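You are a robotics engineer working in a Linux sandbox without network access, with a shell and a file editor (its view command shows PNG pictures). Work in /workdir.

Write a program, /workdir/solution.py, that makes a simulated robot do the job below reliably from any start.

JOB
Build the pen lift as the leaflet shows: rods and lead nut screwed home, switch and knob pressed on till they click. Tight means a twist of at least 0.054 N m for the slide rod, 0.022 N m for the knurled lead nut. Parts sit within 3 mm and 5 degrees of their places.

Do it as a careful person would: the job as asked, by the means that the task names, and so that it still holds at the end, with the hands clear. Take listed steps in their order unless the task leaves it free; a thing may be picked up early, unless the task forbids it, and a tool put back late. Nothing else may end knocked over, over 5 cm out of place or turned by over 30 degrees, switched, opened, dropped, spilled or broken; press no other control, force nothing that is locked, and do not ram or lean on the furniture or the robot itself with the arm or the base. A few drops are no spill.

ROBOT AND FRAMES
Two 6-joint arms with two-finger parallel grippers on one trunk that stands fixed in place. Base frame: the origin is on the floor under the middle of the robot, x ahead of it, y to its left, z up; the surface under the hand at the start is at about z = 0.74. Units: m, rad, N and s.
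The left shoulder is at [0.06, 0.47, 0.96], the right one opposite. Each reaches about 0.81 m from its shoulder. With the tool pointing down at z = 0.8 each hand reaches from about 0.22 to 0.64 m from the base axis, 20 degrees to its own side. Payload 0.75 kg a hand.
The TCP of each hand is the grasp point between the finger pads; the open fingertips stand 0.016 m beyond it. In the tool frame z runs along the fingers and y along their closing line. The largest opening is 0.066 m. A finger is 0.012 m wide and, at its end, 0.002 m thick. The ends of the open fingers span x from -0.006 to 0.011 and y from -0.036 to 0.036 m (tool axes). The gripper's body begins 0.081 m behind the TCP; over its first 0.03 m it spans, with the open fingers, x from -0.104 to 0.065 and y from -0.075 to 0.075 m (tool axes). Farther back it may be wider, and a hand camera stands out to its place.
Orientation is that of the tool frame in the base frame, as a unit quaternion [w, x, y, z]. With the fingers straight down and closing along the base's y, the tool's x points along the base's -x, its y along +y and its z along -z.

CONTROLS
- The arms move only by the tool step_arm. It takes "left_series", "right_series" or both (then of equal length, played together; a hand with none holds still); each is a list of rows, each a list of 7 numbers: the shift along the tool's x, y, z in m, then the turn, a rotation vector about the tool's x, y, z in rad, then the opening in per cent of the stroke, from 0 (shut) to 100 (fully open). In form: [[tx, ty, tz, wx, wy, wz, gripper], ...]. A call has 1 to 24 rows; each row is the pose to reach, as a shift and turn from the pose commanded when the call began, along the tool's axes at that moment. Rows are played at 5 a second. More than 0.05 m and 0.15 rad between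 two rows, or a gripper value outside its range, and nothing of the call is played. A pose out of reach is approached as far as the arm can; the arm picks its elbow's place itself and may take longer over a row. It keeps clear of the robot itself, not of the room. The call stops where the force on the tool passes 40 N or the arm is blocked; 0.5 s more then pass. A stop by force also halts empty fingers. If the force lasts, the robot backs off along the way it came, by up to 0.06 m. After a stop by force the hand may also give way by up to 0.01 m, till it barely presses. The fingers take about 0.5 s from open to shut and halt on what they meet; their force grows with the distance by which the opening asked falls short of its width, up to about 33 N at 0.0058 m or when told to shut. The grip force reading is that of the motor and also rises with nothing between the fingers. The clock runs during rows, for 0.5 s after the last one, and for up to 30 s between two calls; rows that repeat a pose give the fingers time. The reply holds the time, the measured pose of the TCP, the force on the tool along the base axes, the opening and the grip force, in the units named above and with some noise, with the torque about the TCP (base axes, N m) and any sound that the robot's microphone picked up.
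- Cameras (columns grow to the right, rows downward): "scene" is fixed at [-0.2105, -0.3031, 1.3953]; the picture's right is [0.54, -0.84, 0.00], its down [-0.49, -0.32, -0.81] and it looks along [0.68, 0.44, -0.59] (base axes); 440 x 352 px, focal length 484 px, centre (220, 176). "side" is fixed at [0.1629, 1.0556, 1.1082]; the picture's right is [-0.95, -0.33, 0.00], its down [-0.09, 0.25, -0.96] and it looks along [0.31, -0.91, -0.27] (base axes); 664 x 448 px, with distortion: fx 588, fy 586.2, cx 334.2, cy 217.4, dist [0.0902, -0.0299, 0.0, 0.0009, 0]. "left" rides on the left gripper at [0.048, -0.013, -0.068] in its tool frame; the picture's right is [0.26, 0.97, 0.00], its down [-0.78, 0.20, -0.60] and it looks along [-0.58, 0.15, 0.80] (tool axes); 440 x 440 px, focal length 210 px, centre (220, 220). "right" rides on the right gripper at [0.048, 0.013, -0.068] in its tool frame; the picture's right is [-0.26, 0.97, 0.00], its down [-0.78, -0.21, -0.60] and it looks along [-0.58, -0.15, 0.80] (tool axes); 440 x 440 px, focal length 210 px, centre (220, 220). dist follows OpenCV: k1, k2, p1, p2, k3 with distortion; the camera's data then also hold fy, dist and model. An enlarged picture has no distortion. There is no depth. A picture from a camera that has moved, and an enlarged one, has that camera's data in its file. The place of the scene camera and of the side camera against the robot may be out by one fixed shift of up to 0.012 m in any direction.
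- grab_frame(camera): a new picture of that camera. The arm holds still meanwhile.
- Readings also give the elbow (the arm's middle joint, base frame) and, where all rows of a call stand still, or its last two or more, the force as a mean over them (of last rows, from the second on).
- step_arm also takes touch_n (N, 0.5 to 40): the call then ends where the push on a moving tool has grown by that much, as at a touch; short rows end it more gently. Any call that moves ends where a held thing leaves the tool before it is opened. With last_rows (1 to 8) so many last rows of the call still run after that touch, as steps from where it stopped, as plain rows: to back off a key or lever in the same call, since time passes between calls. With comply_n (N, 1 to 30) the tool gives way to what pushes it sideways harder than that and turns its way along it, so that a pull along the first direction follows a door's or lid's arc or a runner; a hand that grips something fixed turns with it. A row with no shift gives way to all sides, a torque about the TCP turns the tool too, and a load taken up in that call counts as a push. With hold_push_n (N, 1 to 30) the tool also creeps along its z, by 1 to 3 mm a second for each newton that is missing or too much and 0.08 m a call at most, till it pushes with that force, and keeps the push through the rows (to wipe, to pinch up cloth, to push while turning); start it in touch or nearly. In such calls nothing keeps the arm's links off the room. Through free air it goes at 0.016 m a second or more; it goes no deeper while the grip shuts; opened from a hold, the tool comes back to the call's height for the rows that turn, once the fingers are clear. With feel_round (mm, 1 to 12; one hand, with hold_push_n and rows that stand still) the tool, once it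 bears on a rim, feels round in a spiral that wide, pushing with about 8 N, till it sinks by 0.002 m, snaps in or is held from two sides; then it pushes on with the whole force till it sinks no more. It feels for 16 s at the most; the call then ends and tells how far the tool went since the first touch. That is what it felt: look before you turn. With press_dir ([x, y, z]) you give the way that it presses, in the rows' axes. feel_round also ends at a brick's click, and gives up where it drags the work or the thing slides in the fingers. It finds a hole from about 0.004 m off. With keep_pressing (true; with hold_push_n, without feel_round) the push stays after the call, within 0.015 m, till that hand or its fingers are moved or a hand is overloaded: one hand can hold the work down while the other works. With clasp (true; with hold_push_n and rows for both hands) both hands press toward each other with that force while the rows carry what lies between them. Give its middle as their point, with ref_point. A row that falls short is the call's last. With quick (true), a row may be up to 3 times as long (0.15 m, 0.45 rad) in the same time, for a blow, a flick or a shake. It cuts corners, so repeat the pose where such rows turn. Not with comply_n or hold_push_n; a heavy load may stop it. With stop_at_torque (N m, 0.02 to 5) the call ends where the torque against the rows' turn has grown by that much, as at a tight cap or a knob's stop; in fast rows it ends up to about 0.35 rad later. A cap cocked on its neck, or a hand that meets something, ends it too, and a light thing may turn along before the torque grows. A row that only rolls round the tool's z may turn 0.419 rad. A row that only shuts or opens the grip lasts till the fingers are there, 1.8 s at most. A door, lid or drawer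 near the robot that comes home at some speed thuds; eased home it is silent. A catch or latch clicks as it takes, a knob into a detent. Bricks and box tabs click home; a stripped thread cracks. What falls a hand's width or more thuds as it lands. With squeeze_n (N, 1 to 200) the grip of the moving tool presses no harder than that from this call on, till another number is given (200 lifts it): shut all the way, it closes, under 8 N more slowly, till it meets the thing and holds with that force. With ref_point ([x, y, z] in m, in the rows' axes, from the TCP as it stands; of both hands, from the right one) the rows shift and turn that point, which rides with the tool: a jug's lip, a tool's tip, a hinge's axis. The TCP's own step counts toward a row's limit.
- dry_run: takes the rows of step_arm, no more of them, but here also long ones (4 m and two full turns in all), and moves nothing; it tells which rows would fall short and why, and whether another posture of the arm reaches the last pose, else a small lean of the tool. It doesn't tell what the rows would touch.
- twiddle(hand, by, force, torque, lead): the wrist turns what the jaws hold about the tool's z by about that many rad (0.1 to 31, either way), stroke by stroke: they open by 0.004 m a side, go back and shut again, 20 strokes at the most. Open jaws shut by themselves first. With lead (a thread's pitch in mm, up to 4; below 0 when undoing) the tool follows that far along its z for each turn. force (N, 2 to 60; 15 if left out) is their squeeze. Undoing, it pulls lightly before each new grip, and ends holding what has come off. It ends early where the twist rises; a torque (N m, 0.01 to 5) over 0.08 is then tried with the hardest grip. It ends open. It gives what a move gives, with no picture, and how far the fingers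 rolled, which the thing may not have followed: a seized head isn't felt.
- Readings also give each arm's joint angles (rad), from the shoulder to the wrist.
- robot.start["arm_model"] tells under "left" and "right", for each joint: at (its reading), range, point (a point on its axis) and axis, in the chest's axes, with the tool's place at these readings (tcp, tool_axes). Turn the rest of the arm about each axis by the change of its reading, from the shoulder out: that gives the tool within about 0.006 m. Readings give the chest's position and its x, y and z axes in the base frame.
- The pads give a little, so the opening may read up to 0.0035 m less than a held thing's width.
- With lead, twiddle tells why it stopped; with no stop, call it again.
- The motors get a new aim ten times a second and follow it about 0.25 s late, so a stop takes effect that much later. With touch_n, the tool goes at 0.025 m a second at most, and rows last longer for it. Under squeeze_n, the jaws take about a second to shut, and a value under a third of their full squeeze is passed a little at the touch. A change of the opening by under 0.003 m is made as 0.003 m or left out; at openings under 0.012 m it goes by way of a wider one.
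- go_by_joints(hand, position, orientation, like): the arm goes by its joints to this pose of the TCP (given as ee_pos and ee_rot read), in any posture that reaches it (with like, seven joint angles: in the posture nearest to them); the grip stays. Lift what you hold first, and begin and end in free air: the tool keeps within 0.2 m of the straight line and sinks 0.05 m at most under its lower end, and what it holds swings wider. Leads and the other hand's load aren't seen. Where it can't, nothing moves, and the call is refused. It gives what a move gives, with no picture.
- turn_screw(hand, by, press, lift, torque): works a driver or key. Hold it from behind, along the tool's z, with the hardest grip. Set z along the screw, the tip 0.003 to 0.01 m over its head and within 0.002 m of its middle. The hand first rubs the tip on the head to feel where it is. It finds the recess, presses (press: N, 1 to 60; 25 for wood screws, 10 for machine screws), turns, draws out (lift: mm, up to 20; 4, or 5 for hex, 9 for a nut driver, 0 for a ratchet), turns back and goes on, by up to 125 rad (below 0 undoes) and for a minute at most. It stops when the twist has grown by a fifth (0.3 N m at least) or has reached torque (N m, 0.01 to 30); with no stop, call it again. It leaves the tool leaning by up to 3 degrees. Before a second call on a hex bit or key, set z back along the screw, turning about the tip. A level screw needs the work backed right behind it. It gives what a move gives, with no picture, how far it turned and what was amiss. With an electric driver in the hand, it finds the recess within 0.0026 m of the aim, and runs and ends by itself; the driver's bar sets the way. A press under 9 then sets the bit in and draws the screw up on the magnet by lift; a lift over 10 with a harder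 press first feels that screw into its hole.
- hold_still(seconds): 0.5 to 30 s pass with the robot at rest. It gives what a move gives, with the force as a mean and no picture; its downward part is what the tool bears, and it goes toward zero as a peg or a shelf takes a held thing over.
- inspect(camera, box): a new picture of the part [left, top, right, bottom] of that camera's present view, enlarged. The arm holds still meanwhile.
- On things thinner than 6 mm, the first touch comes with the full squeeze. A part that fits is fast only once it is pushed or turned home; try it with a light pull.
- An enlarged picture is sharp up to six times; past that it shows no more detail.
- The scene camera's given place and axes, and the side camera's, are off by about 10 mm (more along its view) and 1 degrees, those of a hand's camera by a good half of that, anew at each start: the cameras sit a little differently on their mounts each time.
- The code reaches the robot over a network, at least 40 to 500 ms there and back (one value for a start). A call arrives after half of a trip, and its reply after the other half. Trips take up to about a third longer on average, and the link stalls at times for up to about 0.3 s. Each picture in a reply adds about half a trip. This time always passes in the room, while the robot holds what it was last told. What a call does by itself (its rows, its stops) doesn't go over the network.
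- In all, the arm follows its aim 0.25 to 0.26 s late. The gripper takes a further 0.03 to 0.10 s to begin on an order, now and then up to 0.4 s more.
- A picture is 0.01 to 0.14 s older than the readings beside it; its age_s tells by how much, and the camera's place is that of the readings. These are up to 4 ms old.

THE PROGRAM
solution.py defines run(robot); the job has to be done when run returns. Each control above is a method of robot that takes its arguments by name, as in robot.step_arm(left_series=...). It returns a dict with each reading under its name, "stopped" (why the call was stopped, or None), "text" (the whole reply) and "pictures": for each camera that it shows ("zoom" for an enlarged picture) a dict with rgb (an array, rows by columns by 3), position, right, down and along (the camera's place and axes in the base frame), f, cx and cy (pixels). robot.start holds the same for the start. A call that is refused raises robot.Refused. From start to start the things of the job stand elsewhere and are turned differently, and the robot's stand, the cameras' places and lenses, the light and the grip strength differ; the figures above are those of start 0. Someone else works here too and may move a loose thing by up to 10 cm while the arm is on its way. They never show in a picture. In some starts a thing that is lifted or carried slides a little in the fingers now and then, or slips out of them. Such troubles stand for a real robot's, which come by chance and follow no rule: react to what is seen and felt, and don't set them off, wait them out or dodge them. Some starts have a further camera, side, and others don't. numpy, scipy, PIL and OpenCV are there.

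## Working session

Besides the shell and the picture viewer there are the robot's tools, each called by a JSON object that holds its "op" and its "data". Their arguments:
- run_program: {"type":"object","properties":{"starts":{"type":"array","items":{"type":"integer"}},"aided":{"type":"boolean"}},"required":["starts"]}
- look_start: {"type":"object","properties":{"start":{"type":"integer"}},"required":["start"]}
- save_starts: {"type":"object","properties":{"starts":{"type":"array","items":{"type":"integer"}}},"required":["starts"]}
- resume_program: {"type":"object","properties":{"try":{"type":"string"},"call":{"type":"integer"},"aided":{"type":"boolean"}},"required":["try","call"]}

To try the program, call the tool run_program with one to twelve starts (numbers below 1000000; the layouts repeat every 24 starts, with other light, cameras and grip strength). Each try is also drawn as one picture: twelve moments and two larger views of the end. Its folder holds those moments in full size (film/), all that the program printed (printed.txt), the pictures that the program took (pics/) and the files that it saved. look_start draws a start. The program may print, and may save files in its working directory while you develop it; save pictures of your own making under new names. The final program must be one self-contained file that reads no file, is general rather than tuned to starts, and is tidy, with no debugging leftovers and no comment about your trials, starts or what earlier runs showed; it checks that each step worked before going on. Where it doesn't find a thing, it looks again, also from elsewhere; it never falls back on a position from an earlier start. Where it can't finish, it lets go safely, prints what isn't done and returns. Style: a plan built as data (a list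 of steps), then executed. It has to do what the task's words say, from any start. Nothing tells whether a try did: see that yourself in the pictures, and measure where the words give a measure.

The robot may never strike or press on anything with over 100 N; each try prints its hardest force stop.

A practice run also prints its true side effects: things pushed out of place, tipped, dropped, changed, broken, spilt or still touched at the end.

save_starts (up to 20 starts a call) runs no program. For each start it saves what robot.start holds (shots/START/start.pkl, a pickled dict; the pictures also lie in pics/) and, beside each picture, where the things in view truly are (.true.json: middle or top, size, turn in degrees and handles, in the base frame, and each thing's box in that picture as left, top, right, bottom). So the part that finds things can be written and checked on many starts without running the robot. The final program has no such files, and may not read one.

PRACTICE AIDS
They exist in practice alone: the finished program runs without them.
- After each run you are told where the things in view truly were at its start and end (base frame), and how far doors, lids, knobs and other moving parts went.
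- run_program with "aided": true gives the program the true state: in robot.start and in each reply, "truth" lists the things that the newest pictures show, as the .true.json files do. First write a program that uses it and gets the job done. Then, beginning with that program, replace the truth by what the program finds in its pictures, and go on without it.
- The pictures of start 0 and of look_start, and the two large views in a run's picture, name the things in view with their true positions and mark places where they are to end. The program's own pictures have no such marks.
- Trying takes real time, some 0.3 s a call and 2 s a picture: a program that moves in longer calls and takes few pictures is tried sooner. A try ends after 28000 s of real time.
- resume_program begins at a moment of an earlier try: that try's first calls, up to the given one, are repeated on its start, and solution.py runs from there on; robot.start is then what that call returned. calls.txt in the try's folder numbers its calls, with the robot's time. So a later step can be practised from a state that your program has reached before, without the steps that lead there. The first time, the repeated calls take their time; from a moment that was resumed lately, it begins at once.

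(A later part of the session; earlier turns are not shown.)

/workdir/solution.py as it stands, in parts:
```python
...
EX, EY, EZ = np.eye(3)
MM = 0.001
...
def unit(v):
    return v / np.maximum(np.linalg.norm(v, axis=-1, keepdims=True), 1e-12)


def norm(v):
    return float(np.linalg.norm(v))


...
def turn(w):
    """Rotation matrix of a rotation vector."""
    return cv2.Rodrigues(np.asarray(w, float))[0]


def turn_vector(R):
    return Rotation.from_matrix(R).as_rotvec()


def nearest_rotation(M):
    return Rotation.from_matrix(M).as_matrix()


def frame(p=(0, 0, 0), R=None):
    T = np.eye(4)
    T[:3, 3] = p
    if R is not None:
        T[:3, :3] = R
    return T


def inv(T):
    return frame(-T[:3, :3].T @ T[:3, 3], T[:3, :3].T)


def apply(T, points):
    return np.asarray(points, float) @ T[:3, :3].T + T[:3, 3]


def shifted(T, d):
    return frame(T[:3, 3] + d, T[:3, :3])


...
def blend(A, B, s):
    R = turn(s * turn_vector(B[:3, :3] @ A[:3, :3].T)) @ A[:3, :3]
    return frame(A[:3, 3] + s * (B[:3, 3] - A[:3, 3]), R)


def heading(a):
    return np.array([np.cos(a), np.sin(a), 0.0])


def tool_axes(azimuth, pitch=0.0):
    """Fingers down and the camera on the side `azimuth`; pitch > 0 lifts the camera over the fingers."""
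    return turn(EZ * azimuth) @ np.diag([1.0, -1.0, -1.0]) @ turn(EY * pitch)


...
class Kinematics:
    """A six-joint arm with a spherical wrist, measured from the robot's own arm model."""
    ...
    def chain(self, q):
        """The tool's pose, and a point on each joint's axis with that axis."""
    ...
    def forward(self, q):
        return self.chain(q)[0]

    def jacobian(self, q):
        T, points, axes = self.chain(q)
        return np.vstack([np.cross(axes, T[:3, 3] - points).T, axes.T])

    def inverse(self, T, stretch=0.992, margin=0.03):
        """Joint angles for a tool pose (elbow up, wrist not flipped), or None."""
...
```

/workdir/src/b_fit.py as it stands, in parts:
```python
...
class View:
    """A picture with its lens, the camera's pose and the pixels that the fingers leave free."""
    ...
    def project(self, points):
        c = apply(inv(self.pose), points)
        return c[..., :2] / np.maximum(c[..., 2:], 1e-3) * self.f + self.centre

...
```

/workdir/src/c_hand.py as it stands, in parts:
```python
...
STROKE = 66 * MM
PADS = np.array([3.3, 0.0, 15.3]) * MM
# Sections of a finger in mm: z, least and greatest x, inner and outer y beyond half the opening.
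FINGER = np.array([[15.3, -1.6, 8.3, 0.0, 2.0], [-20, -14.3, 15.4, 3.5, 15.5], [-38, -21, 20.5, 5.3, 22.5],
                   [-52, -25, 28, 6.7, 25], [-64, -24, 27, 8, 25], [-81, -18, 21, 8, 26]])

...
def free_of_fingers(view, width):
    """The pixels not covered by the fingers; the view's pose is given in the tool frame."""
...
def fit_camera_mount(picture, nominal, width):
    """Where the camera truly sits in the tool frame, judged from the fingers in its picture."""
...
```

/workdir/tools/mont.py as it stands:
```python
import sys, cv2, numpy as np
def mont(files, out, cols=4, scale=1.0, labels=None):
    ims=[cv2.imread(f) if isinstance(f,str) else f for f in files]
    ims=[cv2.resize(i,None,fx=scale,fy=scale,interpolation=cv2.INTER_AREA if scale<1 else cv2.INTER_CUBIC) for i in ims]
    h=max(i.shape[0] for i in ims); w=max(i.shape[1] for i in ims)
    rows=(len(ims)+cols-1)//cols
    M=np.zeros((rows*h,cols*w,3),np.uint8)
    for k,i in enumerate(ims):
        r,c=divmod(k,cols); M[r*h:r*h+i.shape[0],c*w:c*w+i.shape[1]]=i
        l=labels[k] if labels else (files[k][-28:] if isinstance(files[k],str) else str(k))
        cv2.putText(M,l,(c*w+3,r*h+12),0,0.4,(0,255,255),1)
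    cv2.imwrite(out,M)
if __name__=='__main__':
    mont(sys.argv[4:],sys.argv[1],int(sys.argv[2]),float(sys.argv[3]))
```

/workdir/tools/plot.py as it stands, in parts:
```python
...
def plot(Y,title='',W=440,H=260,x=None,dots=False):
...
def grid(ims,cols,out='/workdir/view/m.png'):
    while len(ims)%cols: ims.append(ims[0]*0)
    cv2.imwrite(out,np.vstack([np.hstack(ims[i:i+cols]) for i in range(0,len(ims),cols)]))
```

View /workdir/view/m.png

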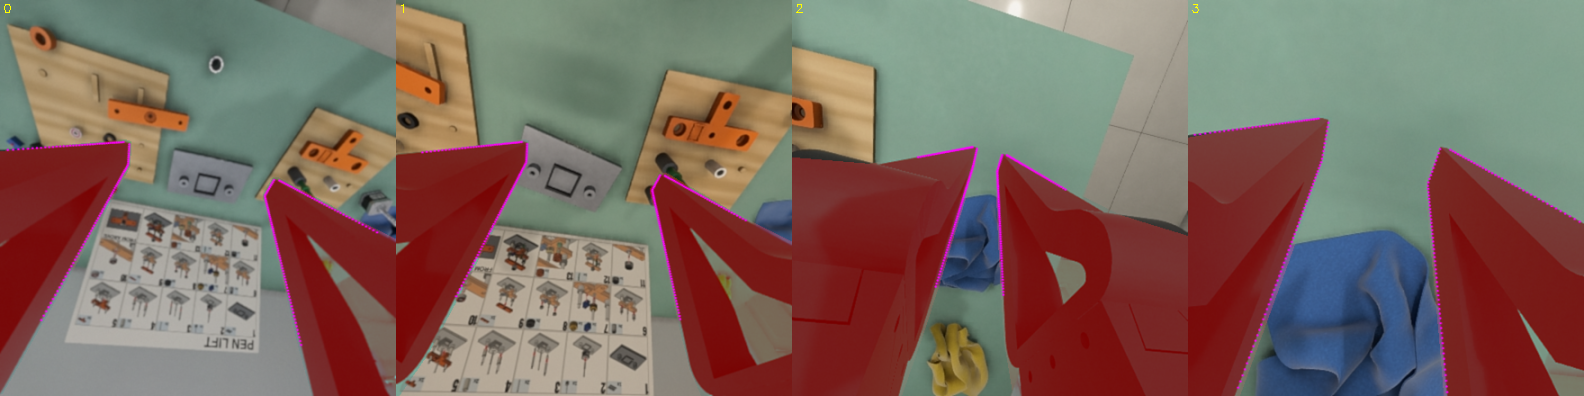

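```bash
cd /workdir && sed -i 's/\[-38, -21, 20.5, 5.3, 22.5\]/[-38, -21, 23, 5.3, 23]/; s/\[-52, -25, 28, 6.7, 25\]/[-49, -25, 29, 6.7, 25]/' src/c_hand.py && cat > src/d_arm.py <<'E'


# ---------------------------------------------------------------- one arm

class Trouble(Exception):
    """A move or a check did not go as it should."""


def picture_pose(picture):
    return frame(picture["position"], nearest_rotation(np.array([picture[k] for k in ("right", "down", "along")]).T))


class Arm:
    """An arm with its hand camera. Poses are true ones: the joint readings plus calibrated offsets."""
    # How far a joint rests from its aim (sag) and lags behind it (slack), in rad; the shoulder's grow with its load.
    SAG = np.array([0.0, 4.0, 6.0, 0.0, 1.0, 0.0]) * 1e-3
    SLACK = np.array([2.0, 7.0, 7.0, 2.5, 2.5, 2.5]) * 1e-3
    LOAD_SAG, LOAD_SLACK = np.eye(6)[1] * 3.0e-3, np.eye(6)[1] * 1.85e-3

    def __init__(self, robot, hand):
        self.robot, self.hand = robot, hand
        self.kin = Kinematics(robot.start, hand)
        self.offsets = np.zeros(6)
        self.bias = np.zeros((2, 6))
        self.opening = STROKE
        self.take(robot.start)
        self.aim, self.aim_known = self.q, False
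        picture = robot.start["pictures"][hand]
        self.given_mount, self.pictures = inv(self.reading) @ picture_pose(picture), 1
        self.mount, self.mount_support = fit_camera_mount(picture, self.given_mount, self.width)

    def take(self, reply):
        w, x, y, z = reply[self.hand + "_ee_rot"]
        self.reply = reply
        self.reading = frame(reply[self.hand + "_ee_pos"], Rotation.from_quat([x, y, z, w]).as_matrix())
        self.width = reply[self.hand + "_gripper_width"]
        q = self.kin.inverse(self.reading, 1.0, -1.0)
        self.q = np.array(reply[self.hand + "_joint angles"])[self.kin.JOINTS] if q is None else q

    def pose_at(self, q):
        return self.kin.forward(q + self.offsets)

    @property
    def pose(self):
        return self.pose_at(self.q)

    def joints_for(self, pose, stretch=0.985):
        """Joint readings at which the tool truly has this pose, or None if the arm can't hold it well."""
        q = self.kin.inverse(pose, stretch, 0.08)
        return None if q is None or q[4] < 0.15 else q - self.offsets

    def lag(self, q, direction):
        """Reading minus aim for joints that last moved in this direction (-1 to 1 each)."""
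        T, points, _ = self.kin.chain(q)
        levers = (np.array([points[2], points[3], points[3] + 0.09 * T[:3, 2]]) - points[0])
        load = 9.81 * np.dot([0.75, 0.35, 0.8], levers @ heading(self.kin.side * q[0]))
        learnt = (self.bias[0] * (1 - direction) + self.bias[1] * (1 + direction)) / 2
        return self.SAG + self.LOAD_SAG * load - direction * (self.SLACK + self.LOAD_SLACK * load) + learnt

    def restate_aim(self):
        """Tell the motors an absolute aim again; needed in free air at the start and after a stop."""
        aim = self.q - self.lag(self.q, 0)
        T = self.kin.forward(aim)
        x, y, z, w = Rotation.from_matrix(T[:3, :3]).as_quat().tolist()
        self.take(self.robot.go_by_joints(hand=self.hand, position=T[:3, 3].tolist(), orientation=[w, x, y, z],
                                          like=np.insert(aim, 2, 0).tolist()))
        self.aim, self.aim_known = aim, True

    def play(self, aims, **options):
        """Send the motors through these aims, with rows in between where they lie too far apart."""
        rows = [self.aim]
        for aim in aims:
            last = rows[-1]
            step = self.kin.jacobian((aim + last) / 2) @ (aim - last)
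            n = int(max(norm(step[:3]) / 0.04, norm(step[3:]) / 0.135)) + 1
            rows += [last + (aim - last) * (i + 1) / n for i in range(n)]
        for first in range(1, len(rows), 24):
            back = inv(self.kin.forward(self.aim))
            steps = [back @ self.kin.forward(aim) for aim in rows[first:first + 24]]
            series = [[*T[:3, 3].tolist(), *turn_vector(T[:3, :3]).tolist(), 100 * self.opening / STROKE]
                      for T in steps]
            self.take(self.robot.step_arm(**{self.hand + "_series": series}, **options))
            self.aim = rows[first + len(steps) - 1]
            if self.reply["stopped"]:
                self.aim, self.aim_known = self.q - self.lag(self.q, 0), False
                raise Trouble(f"the {self.hand} arm was stopped: {self.reply['stopped']}")

    def follow(self, path, learn=True):
        """Move through joint readings, taking up the joints' slack first and easing into the last one."""
        path = [self.q, *path]
        last = path[-1] - path[-2]
        directions = [np.clip((b - a) / 0.0008, -1, 1) for a, b in zip(path, path[1:])]
        aims = [self.q - self.lag(self.q, 0.85 * directions[0])]
        aims += [q - self.lag(q, d) for q, d in zip(path[1:], directions)]
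        size = max(np.abs(last).max(), 1e-6)
        aims[-1:] = [aims[-1] - last * min(share, most / size) for share, most in ((0.4, 0.03), (0.1, 0.006), (0, 0))]
        self.play(aims)
        if learn:
            miss = np.clip(self.q - path[-1], -0.008, 0.008)
            self.bias += 0.12 * miss * np.abs(directions[-1]) + 0.25 * miss * np.clip(
                [-directions[-1], directions[-1]], 0, 1)

    def line_to(self, pose, step=12 * MM):
        here = self.pose
        n = int(max(norm(pose[:3, 3] - here[:3, 3]) / step,
                    norm(turn_vector(pose[:3, :3] @ here[:3, :3].T)) / 0.12)) + 1
        path = [self.joints_for(blend(here, pose, (i + 1) / n), 0.997) for i in range(n)]
        if any(q is None for q in path):
            raise Trouble(f"the {self.hand} arm can't reach there")
        return path

    def glide(self, pose, learn=True, step=12 * MM):
        self.follow(self.line_to(pose, step), learn)

    def settle(self, pose, point=PADS, within=0.5 * MM, tries=6):
        """Move to a pose, then correct until the given point of the tool is where it belongs."""
        self.glide(pose)
        for _ in range(tries):
            miss = apply(pose, point) - apply(self.pose, point)
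            if norm(miss * [1, 1, 0.5]) < within:
                break
            skew = norm(turn_vector(pose[:3, :3] @ self.pose[:3, :3].T))
            self.glide(pose if skew > 0.015 else shifted(self.pose, miss))
        return apply(pose, point) - apply(self.pose, point)

    def grip(self, opening, **options):
        self.opening = float(np.clip(opening, 0, STROKE))
        self.play([self.aim] * 3, **options)

    def look(self, point=None, radius=None):
        """A picture from the hand camera: the whole view, or enlarged round a point."""
        if point is None:
            return self.view_of(self.robot.grab_frame(camera=self.hand)["pictures"][self.hand])
        lens = View(self.robot.start["pictures"][self.hand], self.pose @ self.mount)
        across = unit(np.cross(point - lens.pose[:3, 3], lens.pose[:3, :2].T))
        uv = lens.project(point + radius * np.vstack([across, -across]))
        return self.look_in((uv.min(0) + uv.max(0)) / 2, np.ptp(uv, axis=0).max())

    def look_in(self, centre, side):
        full = len(self.robot.start["pictures"][self.hand]["rgb"])
        side = int(np.clip(side, full / 6 + 1, full - 2))
        left, top = np.clip(np.asarray(centre) - side / 2, 0, full - side).astype(int).tolist()
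        return self.view_of(self.robot.inspect(camera=self.hand,
                                               box=[left, top, left + side, top + side])["pictures"]["zoom"])

    def view_of(self, picture):
        given = picture_pose(picture)
        self.pictures += 1
        self.given_mount = blend(self.given_mount, inv(self.reading) @ given, 1 / self.pictures)
        q = self.kin.inverse(given @ inv(self.given_mount), 1.0, -1.0)
        self.q = self.q if q is None else q
        view = View(picture, self.mount)
        view.free = free_of_fingers(view, self.width)
        view.arm, view.q, view.pose = self, self.q, self.pose @ self.mount
        return view
E
cat > exp/rec.py <<'E'

import pickle, os
np.set_printoptions(precision=1,suppress=True,linewidth=200)
class Rec:
    """dev only: logs every call and reply"""
    def __init__(s, robot):
        s.r=robot; s.start=robot.start; s.Refused=robot.Refused; s.tag=''; s.n=0
        s.f=open('calls.pkl','wb'); pickle.dump(('start','',{},robot.start),s.f)
    def __getattr__(s,name):
        def call(**kw):
            r=getattr(s.r,name)(**kw); s.n+=1; s.last=r
            q=dict(r); q['pictures']={k:dict(p,rgb=cv2.imencode('.jpg',np.asarray(p['rgb'])[:,:,::-1],[cv2.IMWRITE_JPEG_QUALITY,97,cv2.IMWRITE_JPEG_SAMPLING_FACTOR,cv2.IMWRITE_JPEG_SAMPLING_FACTOR_444])[1]) for k,p in (r.get('pictures') or {}).items()}
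            pickle.dump((name,s.tag,kw,q),s.f); s.f.flush()
            return r
        return call
E
cat > exp/e7.py <<'E'
def run(robot):
    robot=Rec(robot); rng=np.random.default_rng(0)
    A={h:Arm(robot,h) for h in ('left','right')}
    for a in A.values(): a.restate_aim()
    a=A['left']; A['right'].glide(frame([0.3,-0.45,1.03],tool_axes(np.pi)),step=0.03)
    E1=[];E2=[];N=[];E3=[]
    for i in range(14):
        while True:
            T=frame([rng.uniform(0.3,0.53),rng.uniform(0.1,0.27),rng.uniform(0.85,0.95)],tool_axes(np.pi+rng.uniform(-.6,.6),rng.choice([0,0,-.4])))
            if a.joints_for(shifted(T,EZ*0.01)) is not None: break
        n=robot.n; E1.append(a.settle(T)); n1=robot.n-n
        T=shifted(T,rng.normal(0,0.002,3)); n=robot.n; E2.append(a.settle(T,within=0.35*MM)); N.append([n1,robot.n-n])
        e=[]
        for k in (3,3,3,10):
            T=shifted(T,-EZ*k*MM); a.glide(T); e.append((a.pose[:3,3]-T[:3,3])@turn(EZ*a.kin.side*a.q[0]))
        E3.append(np.ravel(e))
    print(np.array(N).T); print(np.linalg.norm(np.array(E2)[:,:2],axis=1)*1000); print(np.mean(E3,0)*1000,np.std(E3,0)*1000,np.abs(E3).max(0)*1000,sep='\n'); print(a.bias*1000)
E
cat src/[a-d]*.py exp/rec.py exp/e7.py > solution.py; df -h /workdir | tail -1
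```

```text
/dev/vda        252G  2.1G   80G   3% /
```

{"op": "run_program", "data": {"starts": [0], "aided": true}}

```text
start 0: the program ran to its end; ended at 366 s after 203 calls; force stops 0; side effects: none; picture: runs/012_start0/film.png
truly, at the start (base frame, m): pen lift base middle [0.507, 0.233, 0.755], turned -102.0 degrees; lead screw motor middle [0.67, 0.546, 0.817], turned -27.0 degrees; pen carriage middle [0.373, 0.44, 0.759], turned -90.0 degrees; stop sleeve middle [0.504, 0.496, 0.766], turned -147.0 degrees; linear bearing middle [0.298, -0.144, 0.754], turned -13.0 degrees; rubber bumper middle [0.47, 0.058, 0.754], turned -90.0 degrees; stop sleeve middle [0.443, 0.473, 0.766], turned -90.0 degrees; linear bearing middle [0.409, -0.076, 0.763], turned 63.0 degrees; rubber bumper middle [0.47, 0.0, 0.754], turned -90.0 degrees; top bridge middle [0.406, 0.055, 0.763], turned -153.0 degrees; red-sealed bearing middle [0.47, -0.056, 0.758], turned -90.0 degrees; plotter pen middle [0.447, 0.386, 0.803], turned -90.0 degrees; copper pen weight middle [0.609, 0.165, 0.747], turned -172.0 degrees; slide rod middle [0.511, 0.453, 0.81], turned -90.0 degrees; slide rod middle [0.511, 0.388, 0.81], turned -90.0 degrees; knurled lead nut middle [0.272, -0.073, 0.748], turned 53.0 degrees
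truly, at the end (base frame, m): pen lift base middle [0.507, 0.233, 0.755], turned -102.0 degrees; lead screw motor middle [0.67, 0.546, 0.817], turned -27.0 degrees; pen carriage middle [0.373, 0.44, 0.759], turned -90.0 degrees; stop sleeve middle [0.504, 0.496, 0.766], turned -147.0 degrees; linear bearing middle [0.298, -0.144, 0.754], turned -13.0 degrees; rubber bumper middle [0.47, 0.058, 0.754], turned -90.0 degrees; stop sleeve middle [0.443, 0.473, 0.766], turned -90.0 degrees; linear bearing middle [0.409, -0.076, 0.763], turned 63.0 degrees; rubber bumper middle [0.47, 0.0, 0.754], turned -90.0 degrees; top bridge middle [0.406, 0.055, 0.763], turned -153.0 degrees; red-sealed bearing middle [0.47, -0.056, 0.758], turned -90.0 degrees; plotter pen middle [0.447, 0.386, 0.803], turned -90.0 degrees; copper pen weight middle [0.609, 0.165, 0.747], turned -172.0 degrees; slide rod middle [0.511, 0.453, 0.81], turned -90.0 degrees; slide rod middle [0.511, 0.388, 0.81], turned -90.0 degrees; knurled lead nut middle [0.272, -0.073, 0.748], turned 53.0 degrees
[[2 3 6 1 1 4 7 3 3 6 2 7 3 5]
 [7 7 7 7 7 7 7 6 7 7 6 5 7 4]]
[0.4 1.  0.2 1.2 0.6 1.8 0.2 0.2 0.6 0.4 0.1 0.2 0.3 0.2]
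[-0.1 -0.1 -0.1 -0.1 -0.1 -0.1 -0.2 -0.  -0.3  0.  -0.1 -0.2]
[0.4 0.4 0.7 0.6 0.4 0.8 0.7 0.3 1.2 0.5 0.4 1.4]
[0.9 0.8 1.4 1.6 0.8 1.4 1.4 0.5 3.9 0.9 1.1 4.5]
[[ 1.7  0.5  4.5  0.1  1.1  0.2]
 [ 0.8 -3.5  1.  -1.7 -2.3  0.7]]
```

```bash
cd /workdir && cat >> tools/dev.py <<'E'
def calls(run):
    f=open(glob.glob(f'/workdir/runs/{run}*/calls.pkl')[0] if not os.path.exists(f'/workdir/runs/{run}/calls.pkl') else f'/workdir/runs/{run}/calls.pkl','rb'); L=[]
    while True:
        try: L.append(pickle.load(f))
        except Exception: return L
def unjpg(p):
    return dict(p,rgb=cv2.imdecode(p['rgb'],1)[:,:,::-1]) if np.ndim(p['rgb'])<3 else p
def readpose(r,h):
    q=r[h+'_ee_rot']; return frame(r[h+'_ee_pos'],Rotation.from_quat([*q[1:],q[0]]).as_matrix())
from plot import plot,grid
E
cat > tools/fr9.py <<'E'
exec(open('/workdir/tools/dev.py').read())
L=calls('012'); k=Kinematics(L[0][3],'left'); R=[]
for n,t,kw,r in L:
    if n=='go_by_joints' and kw['hand']=='left': C=readpose({'l_ee_pos':kw['position'],'l_ee_rot':kw['orientation']},'l')
    elif 'left_series' in kw: w=kw['left_series'][-1]; C=C@frame(w[:3],turn(w[3:6]))
    else: continue
    R.append((k.inverse(C,1,-1),k.inverse(readpose(r,'left'),1,-1)))
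Cq,Q=map(np.array,zip(*R)); a=object.__new__(Arm); a.kin=k; a.bias=np.zeros((2,6))
E=(Q-Cq-np.array([a.lag(q,0) for q in Q]))[1:]*1000; dQ=np.diff(Q,axis=0)*1000; U=dQ-E; ok=np.abs(dQ).max(1)<25
H=np.array([a.lag(q,-1)-a.lag(q,0) for q in Q[1:]])*1000
grid([plot(dQ[ok,j],'j%d move vs push'%j,430,300,(U-(H-H.mean(0))*np.sign(U))[ok,j],True) for j in range(6)],3)
E
rm -f view/m.png; python3 tools/fr9.py
```

```text
(no output)
```

View /workdir/view/m.png

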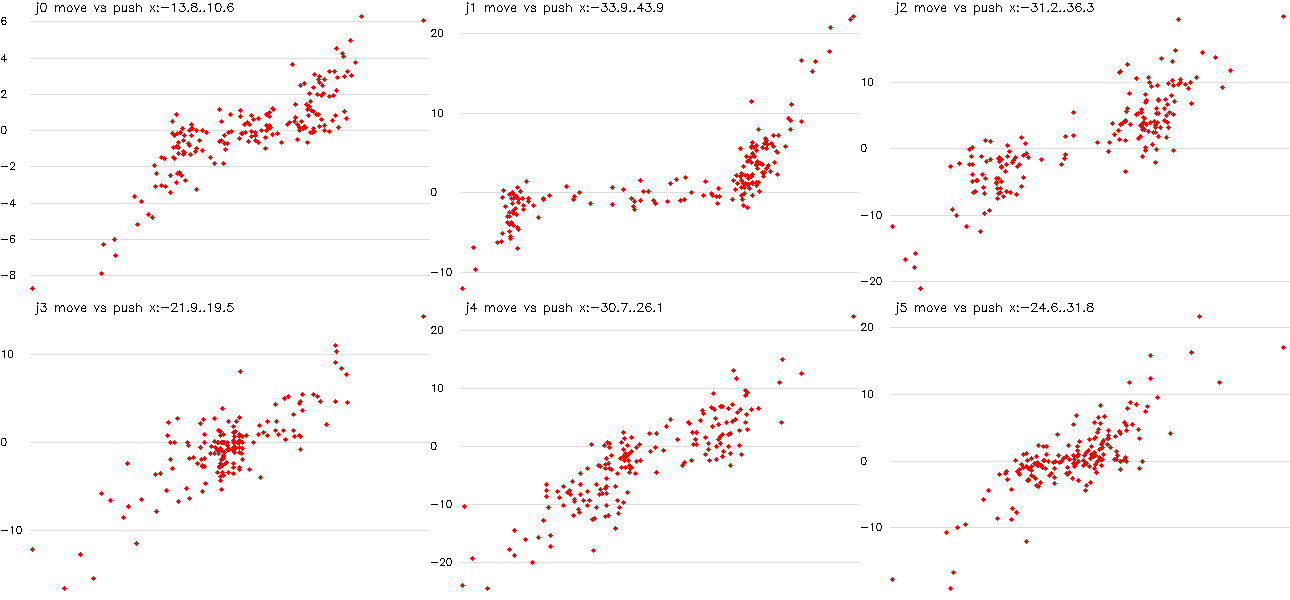

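```bash
cd /workdir && sed -i 's/SLACK = np.array(\[2.0, 7.0, 7.0, 2.5, 2.5, 2.5\])/SLACK = np.array([2.8, 8.5, 8.5, 3.2, 4.0, 3.0])/; s/SAG = np.array(\[0.0, 4.0, 6.0/SAG = np.array([0.0, 3.0, 7.0/' src/d_arm.py && cat > exp/e8.py <<'E'
def vantage(a,target,d,az,side):
    out=np.arctan2(*(target-a.kin.shoulder)[1::-1])
    for lean in np.arange(0,1.0,0.05):
        R=turn(heading(out)*side-heading(out+np.pi/2)*lean)@tool_axes(out+np.pi+az)
        dd=max(d,(0.985-target[2])/-R[2,2])
        q=a.joints_for(frame(target-R[:,2]*dd,R),0.96)
        if q is not None: return q
def run(robot):
    robot=Rec(robot)
    A={h:Arm(robot,h) for h in ('left','right')}
    for a in A.values(): a.restate_aim()
    S={'left':[(.35,.1,0,0),(.56,.1,1.0,0),(.57,.3,-1.0,0),(.35,.3,-2.2,0.3),(.35,.5,-1.2,-0.3),(.58,.48,0,0),(.55,.66,1.2,0),(.42,.42,2.4,0.3),(.45,.2,2.2,-0.3)],
       'right':[(.33,-.32,0,0),(.55,-.32,1.0,0),(.57,-.1,-1.0,0),(.35,-.1,-2.2,0.3),(.42,-.12,-0.7,-0.3),(.45,.08,0.8,0),(.42,-.1,2.3,0.2)]}
    for h,o,sg in (('right','left',1),('left','right',-1)):
        A[o].follow([A[o].joints_for(frame([0.3,sg*0.6,1.05],tool_axes(np.pi)))]); a=A[h]
        for x,y,az,side in S[h]:
            P=np.array([x,y,0.74]); a.follow([vantage(a,P,0.25,az,side)]); robot.tag=h
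            a.look(); a.look_in((220,110),220)
E
cat src/[a-d]*.py exp/rec.py exp/e8.py > solution.py
```

```text
(no output)
```

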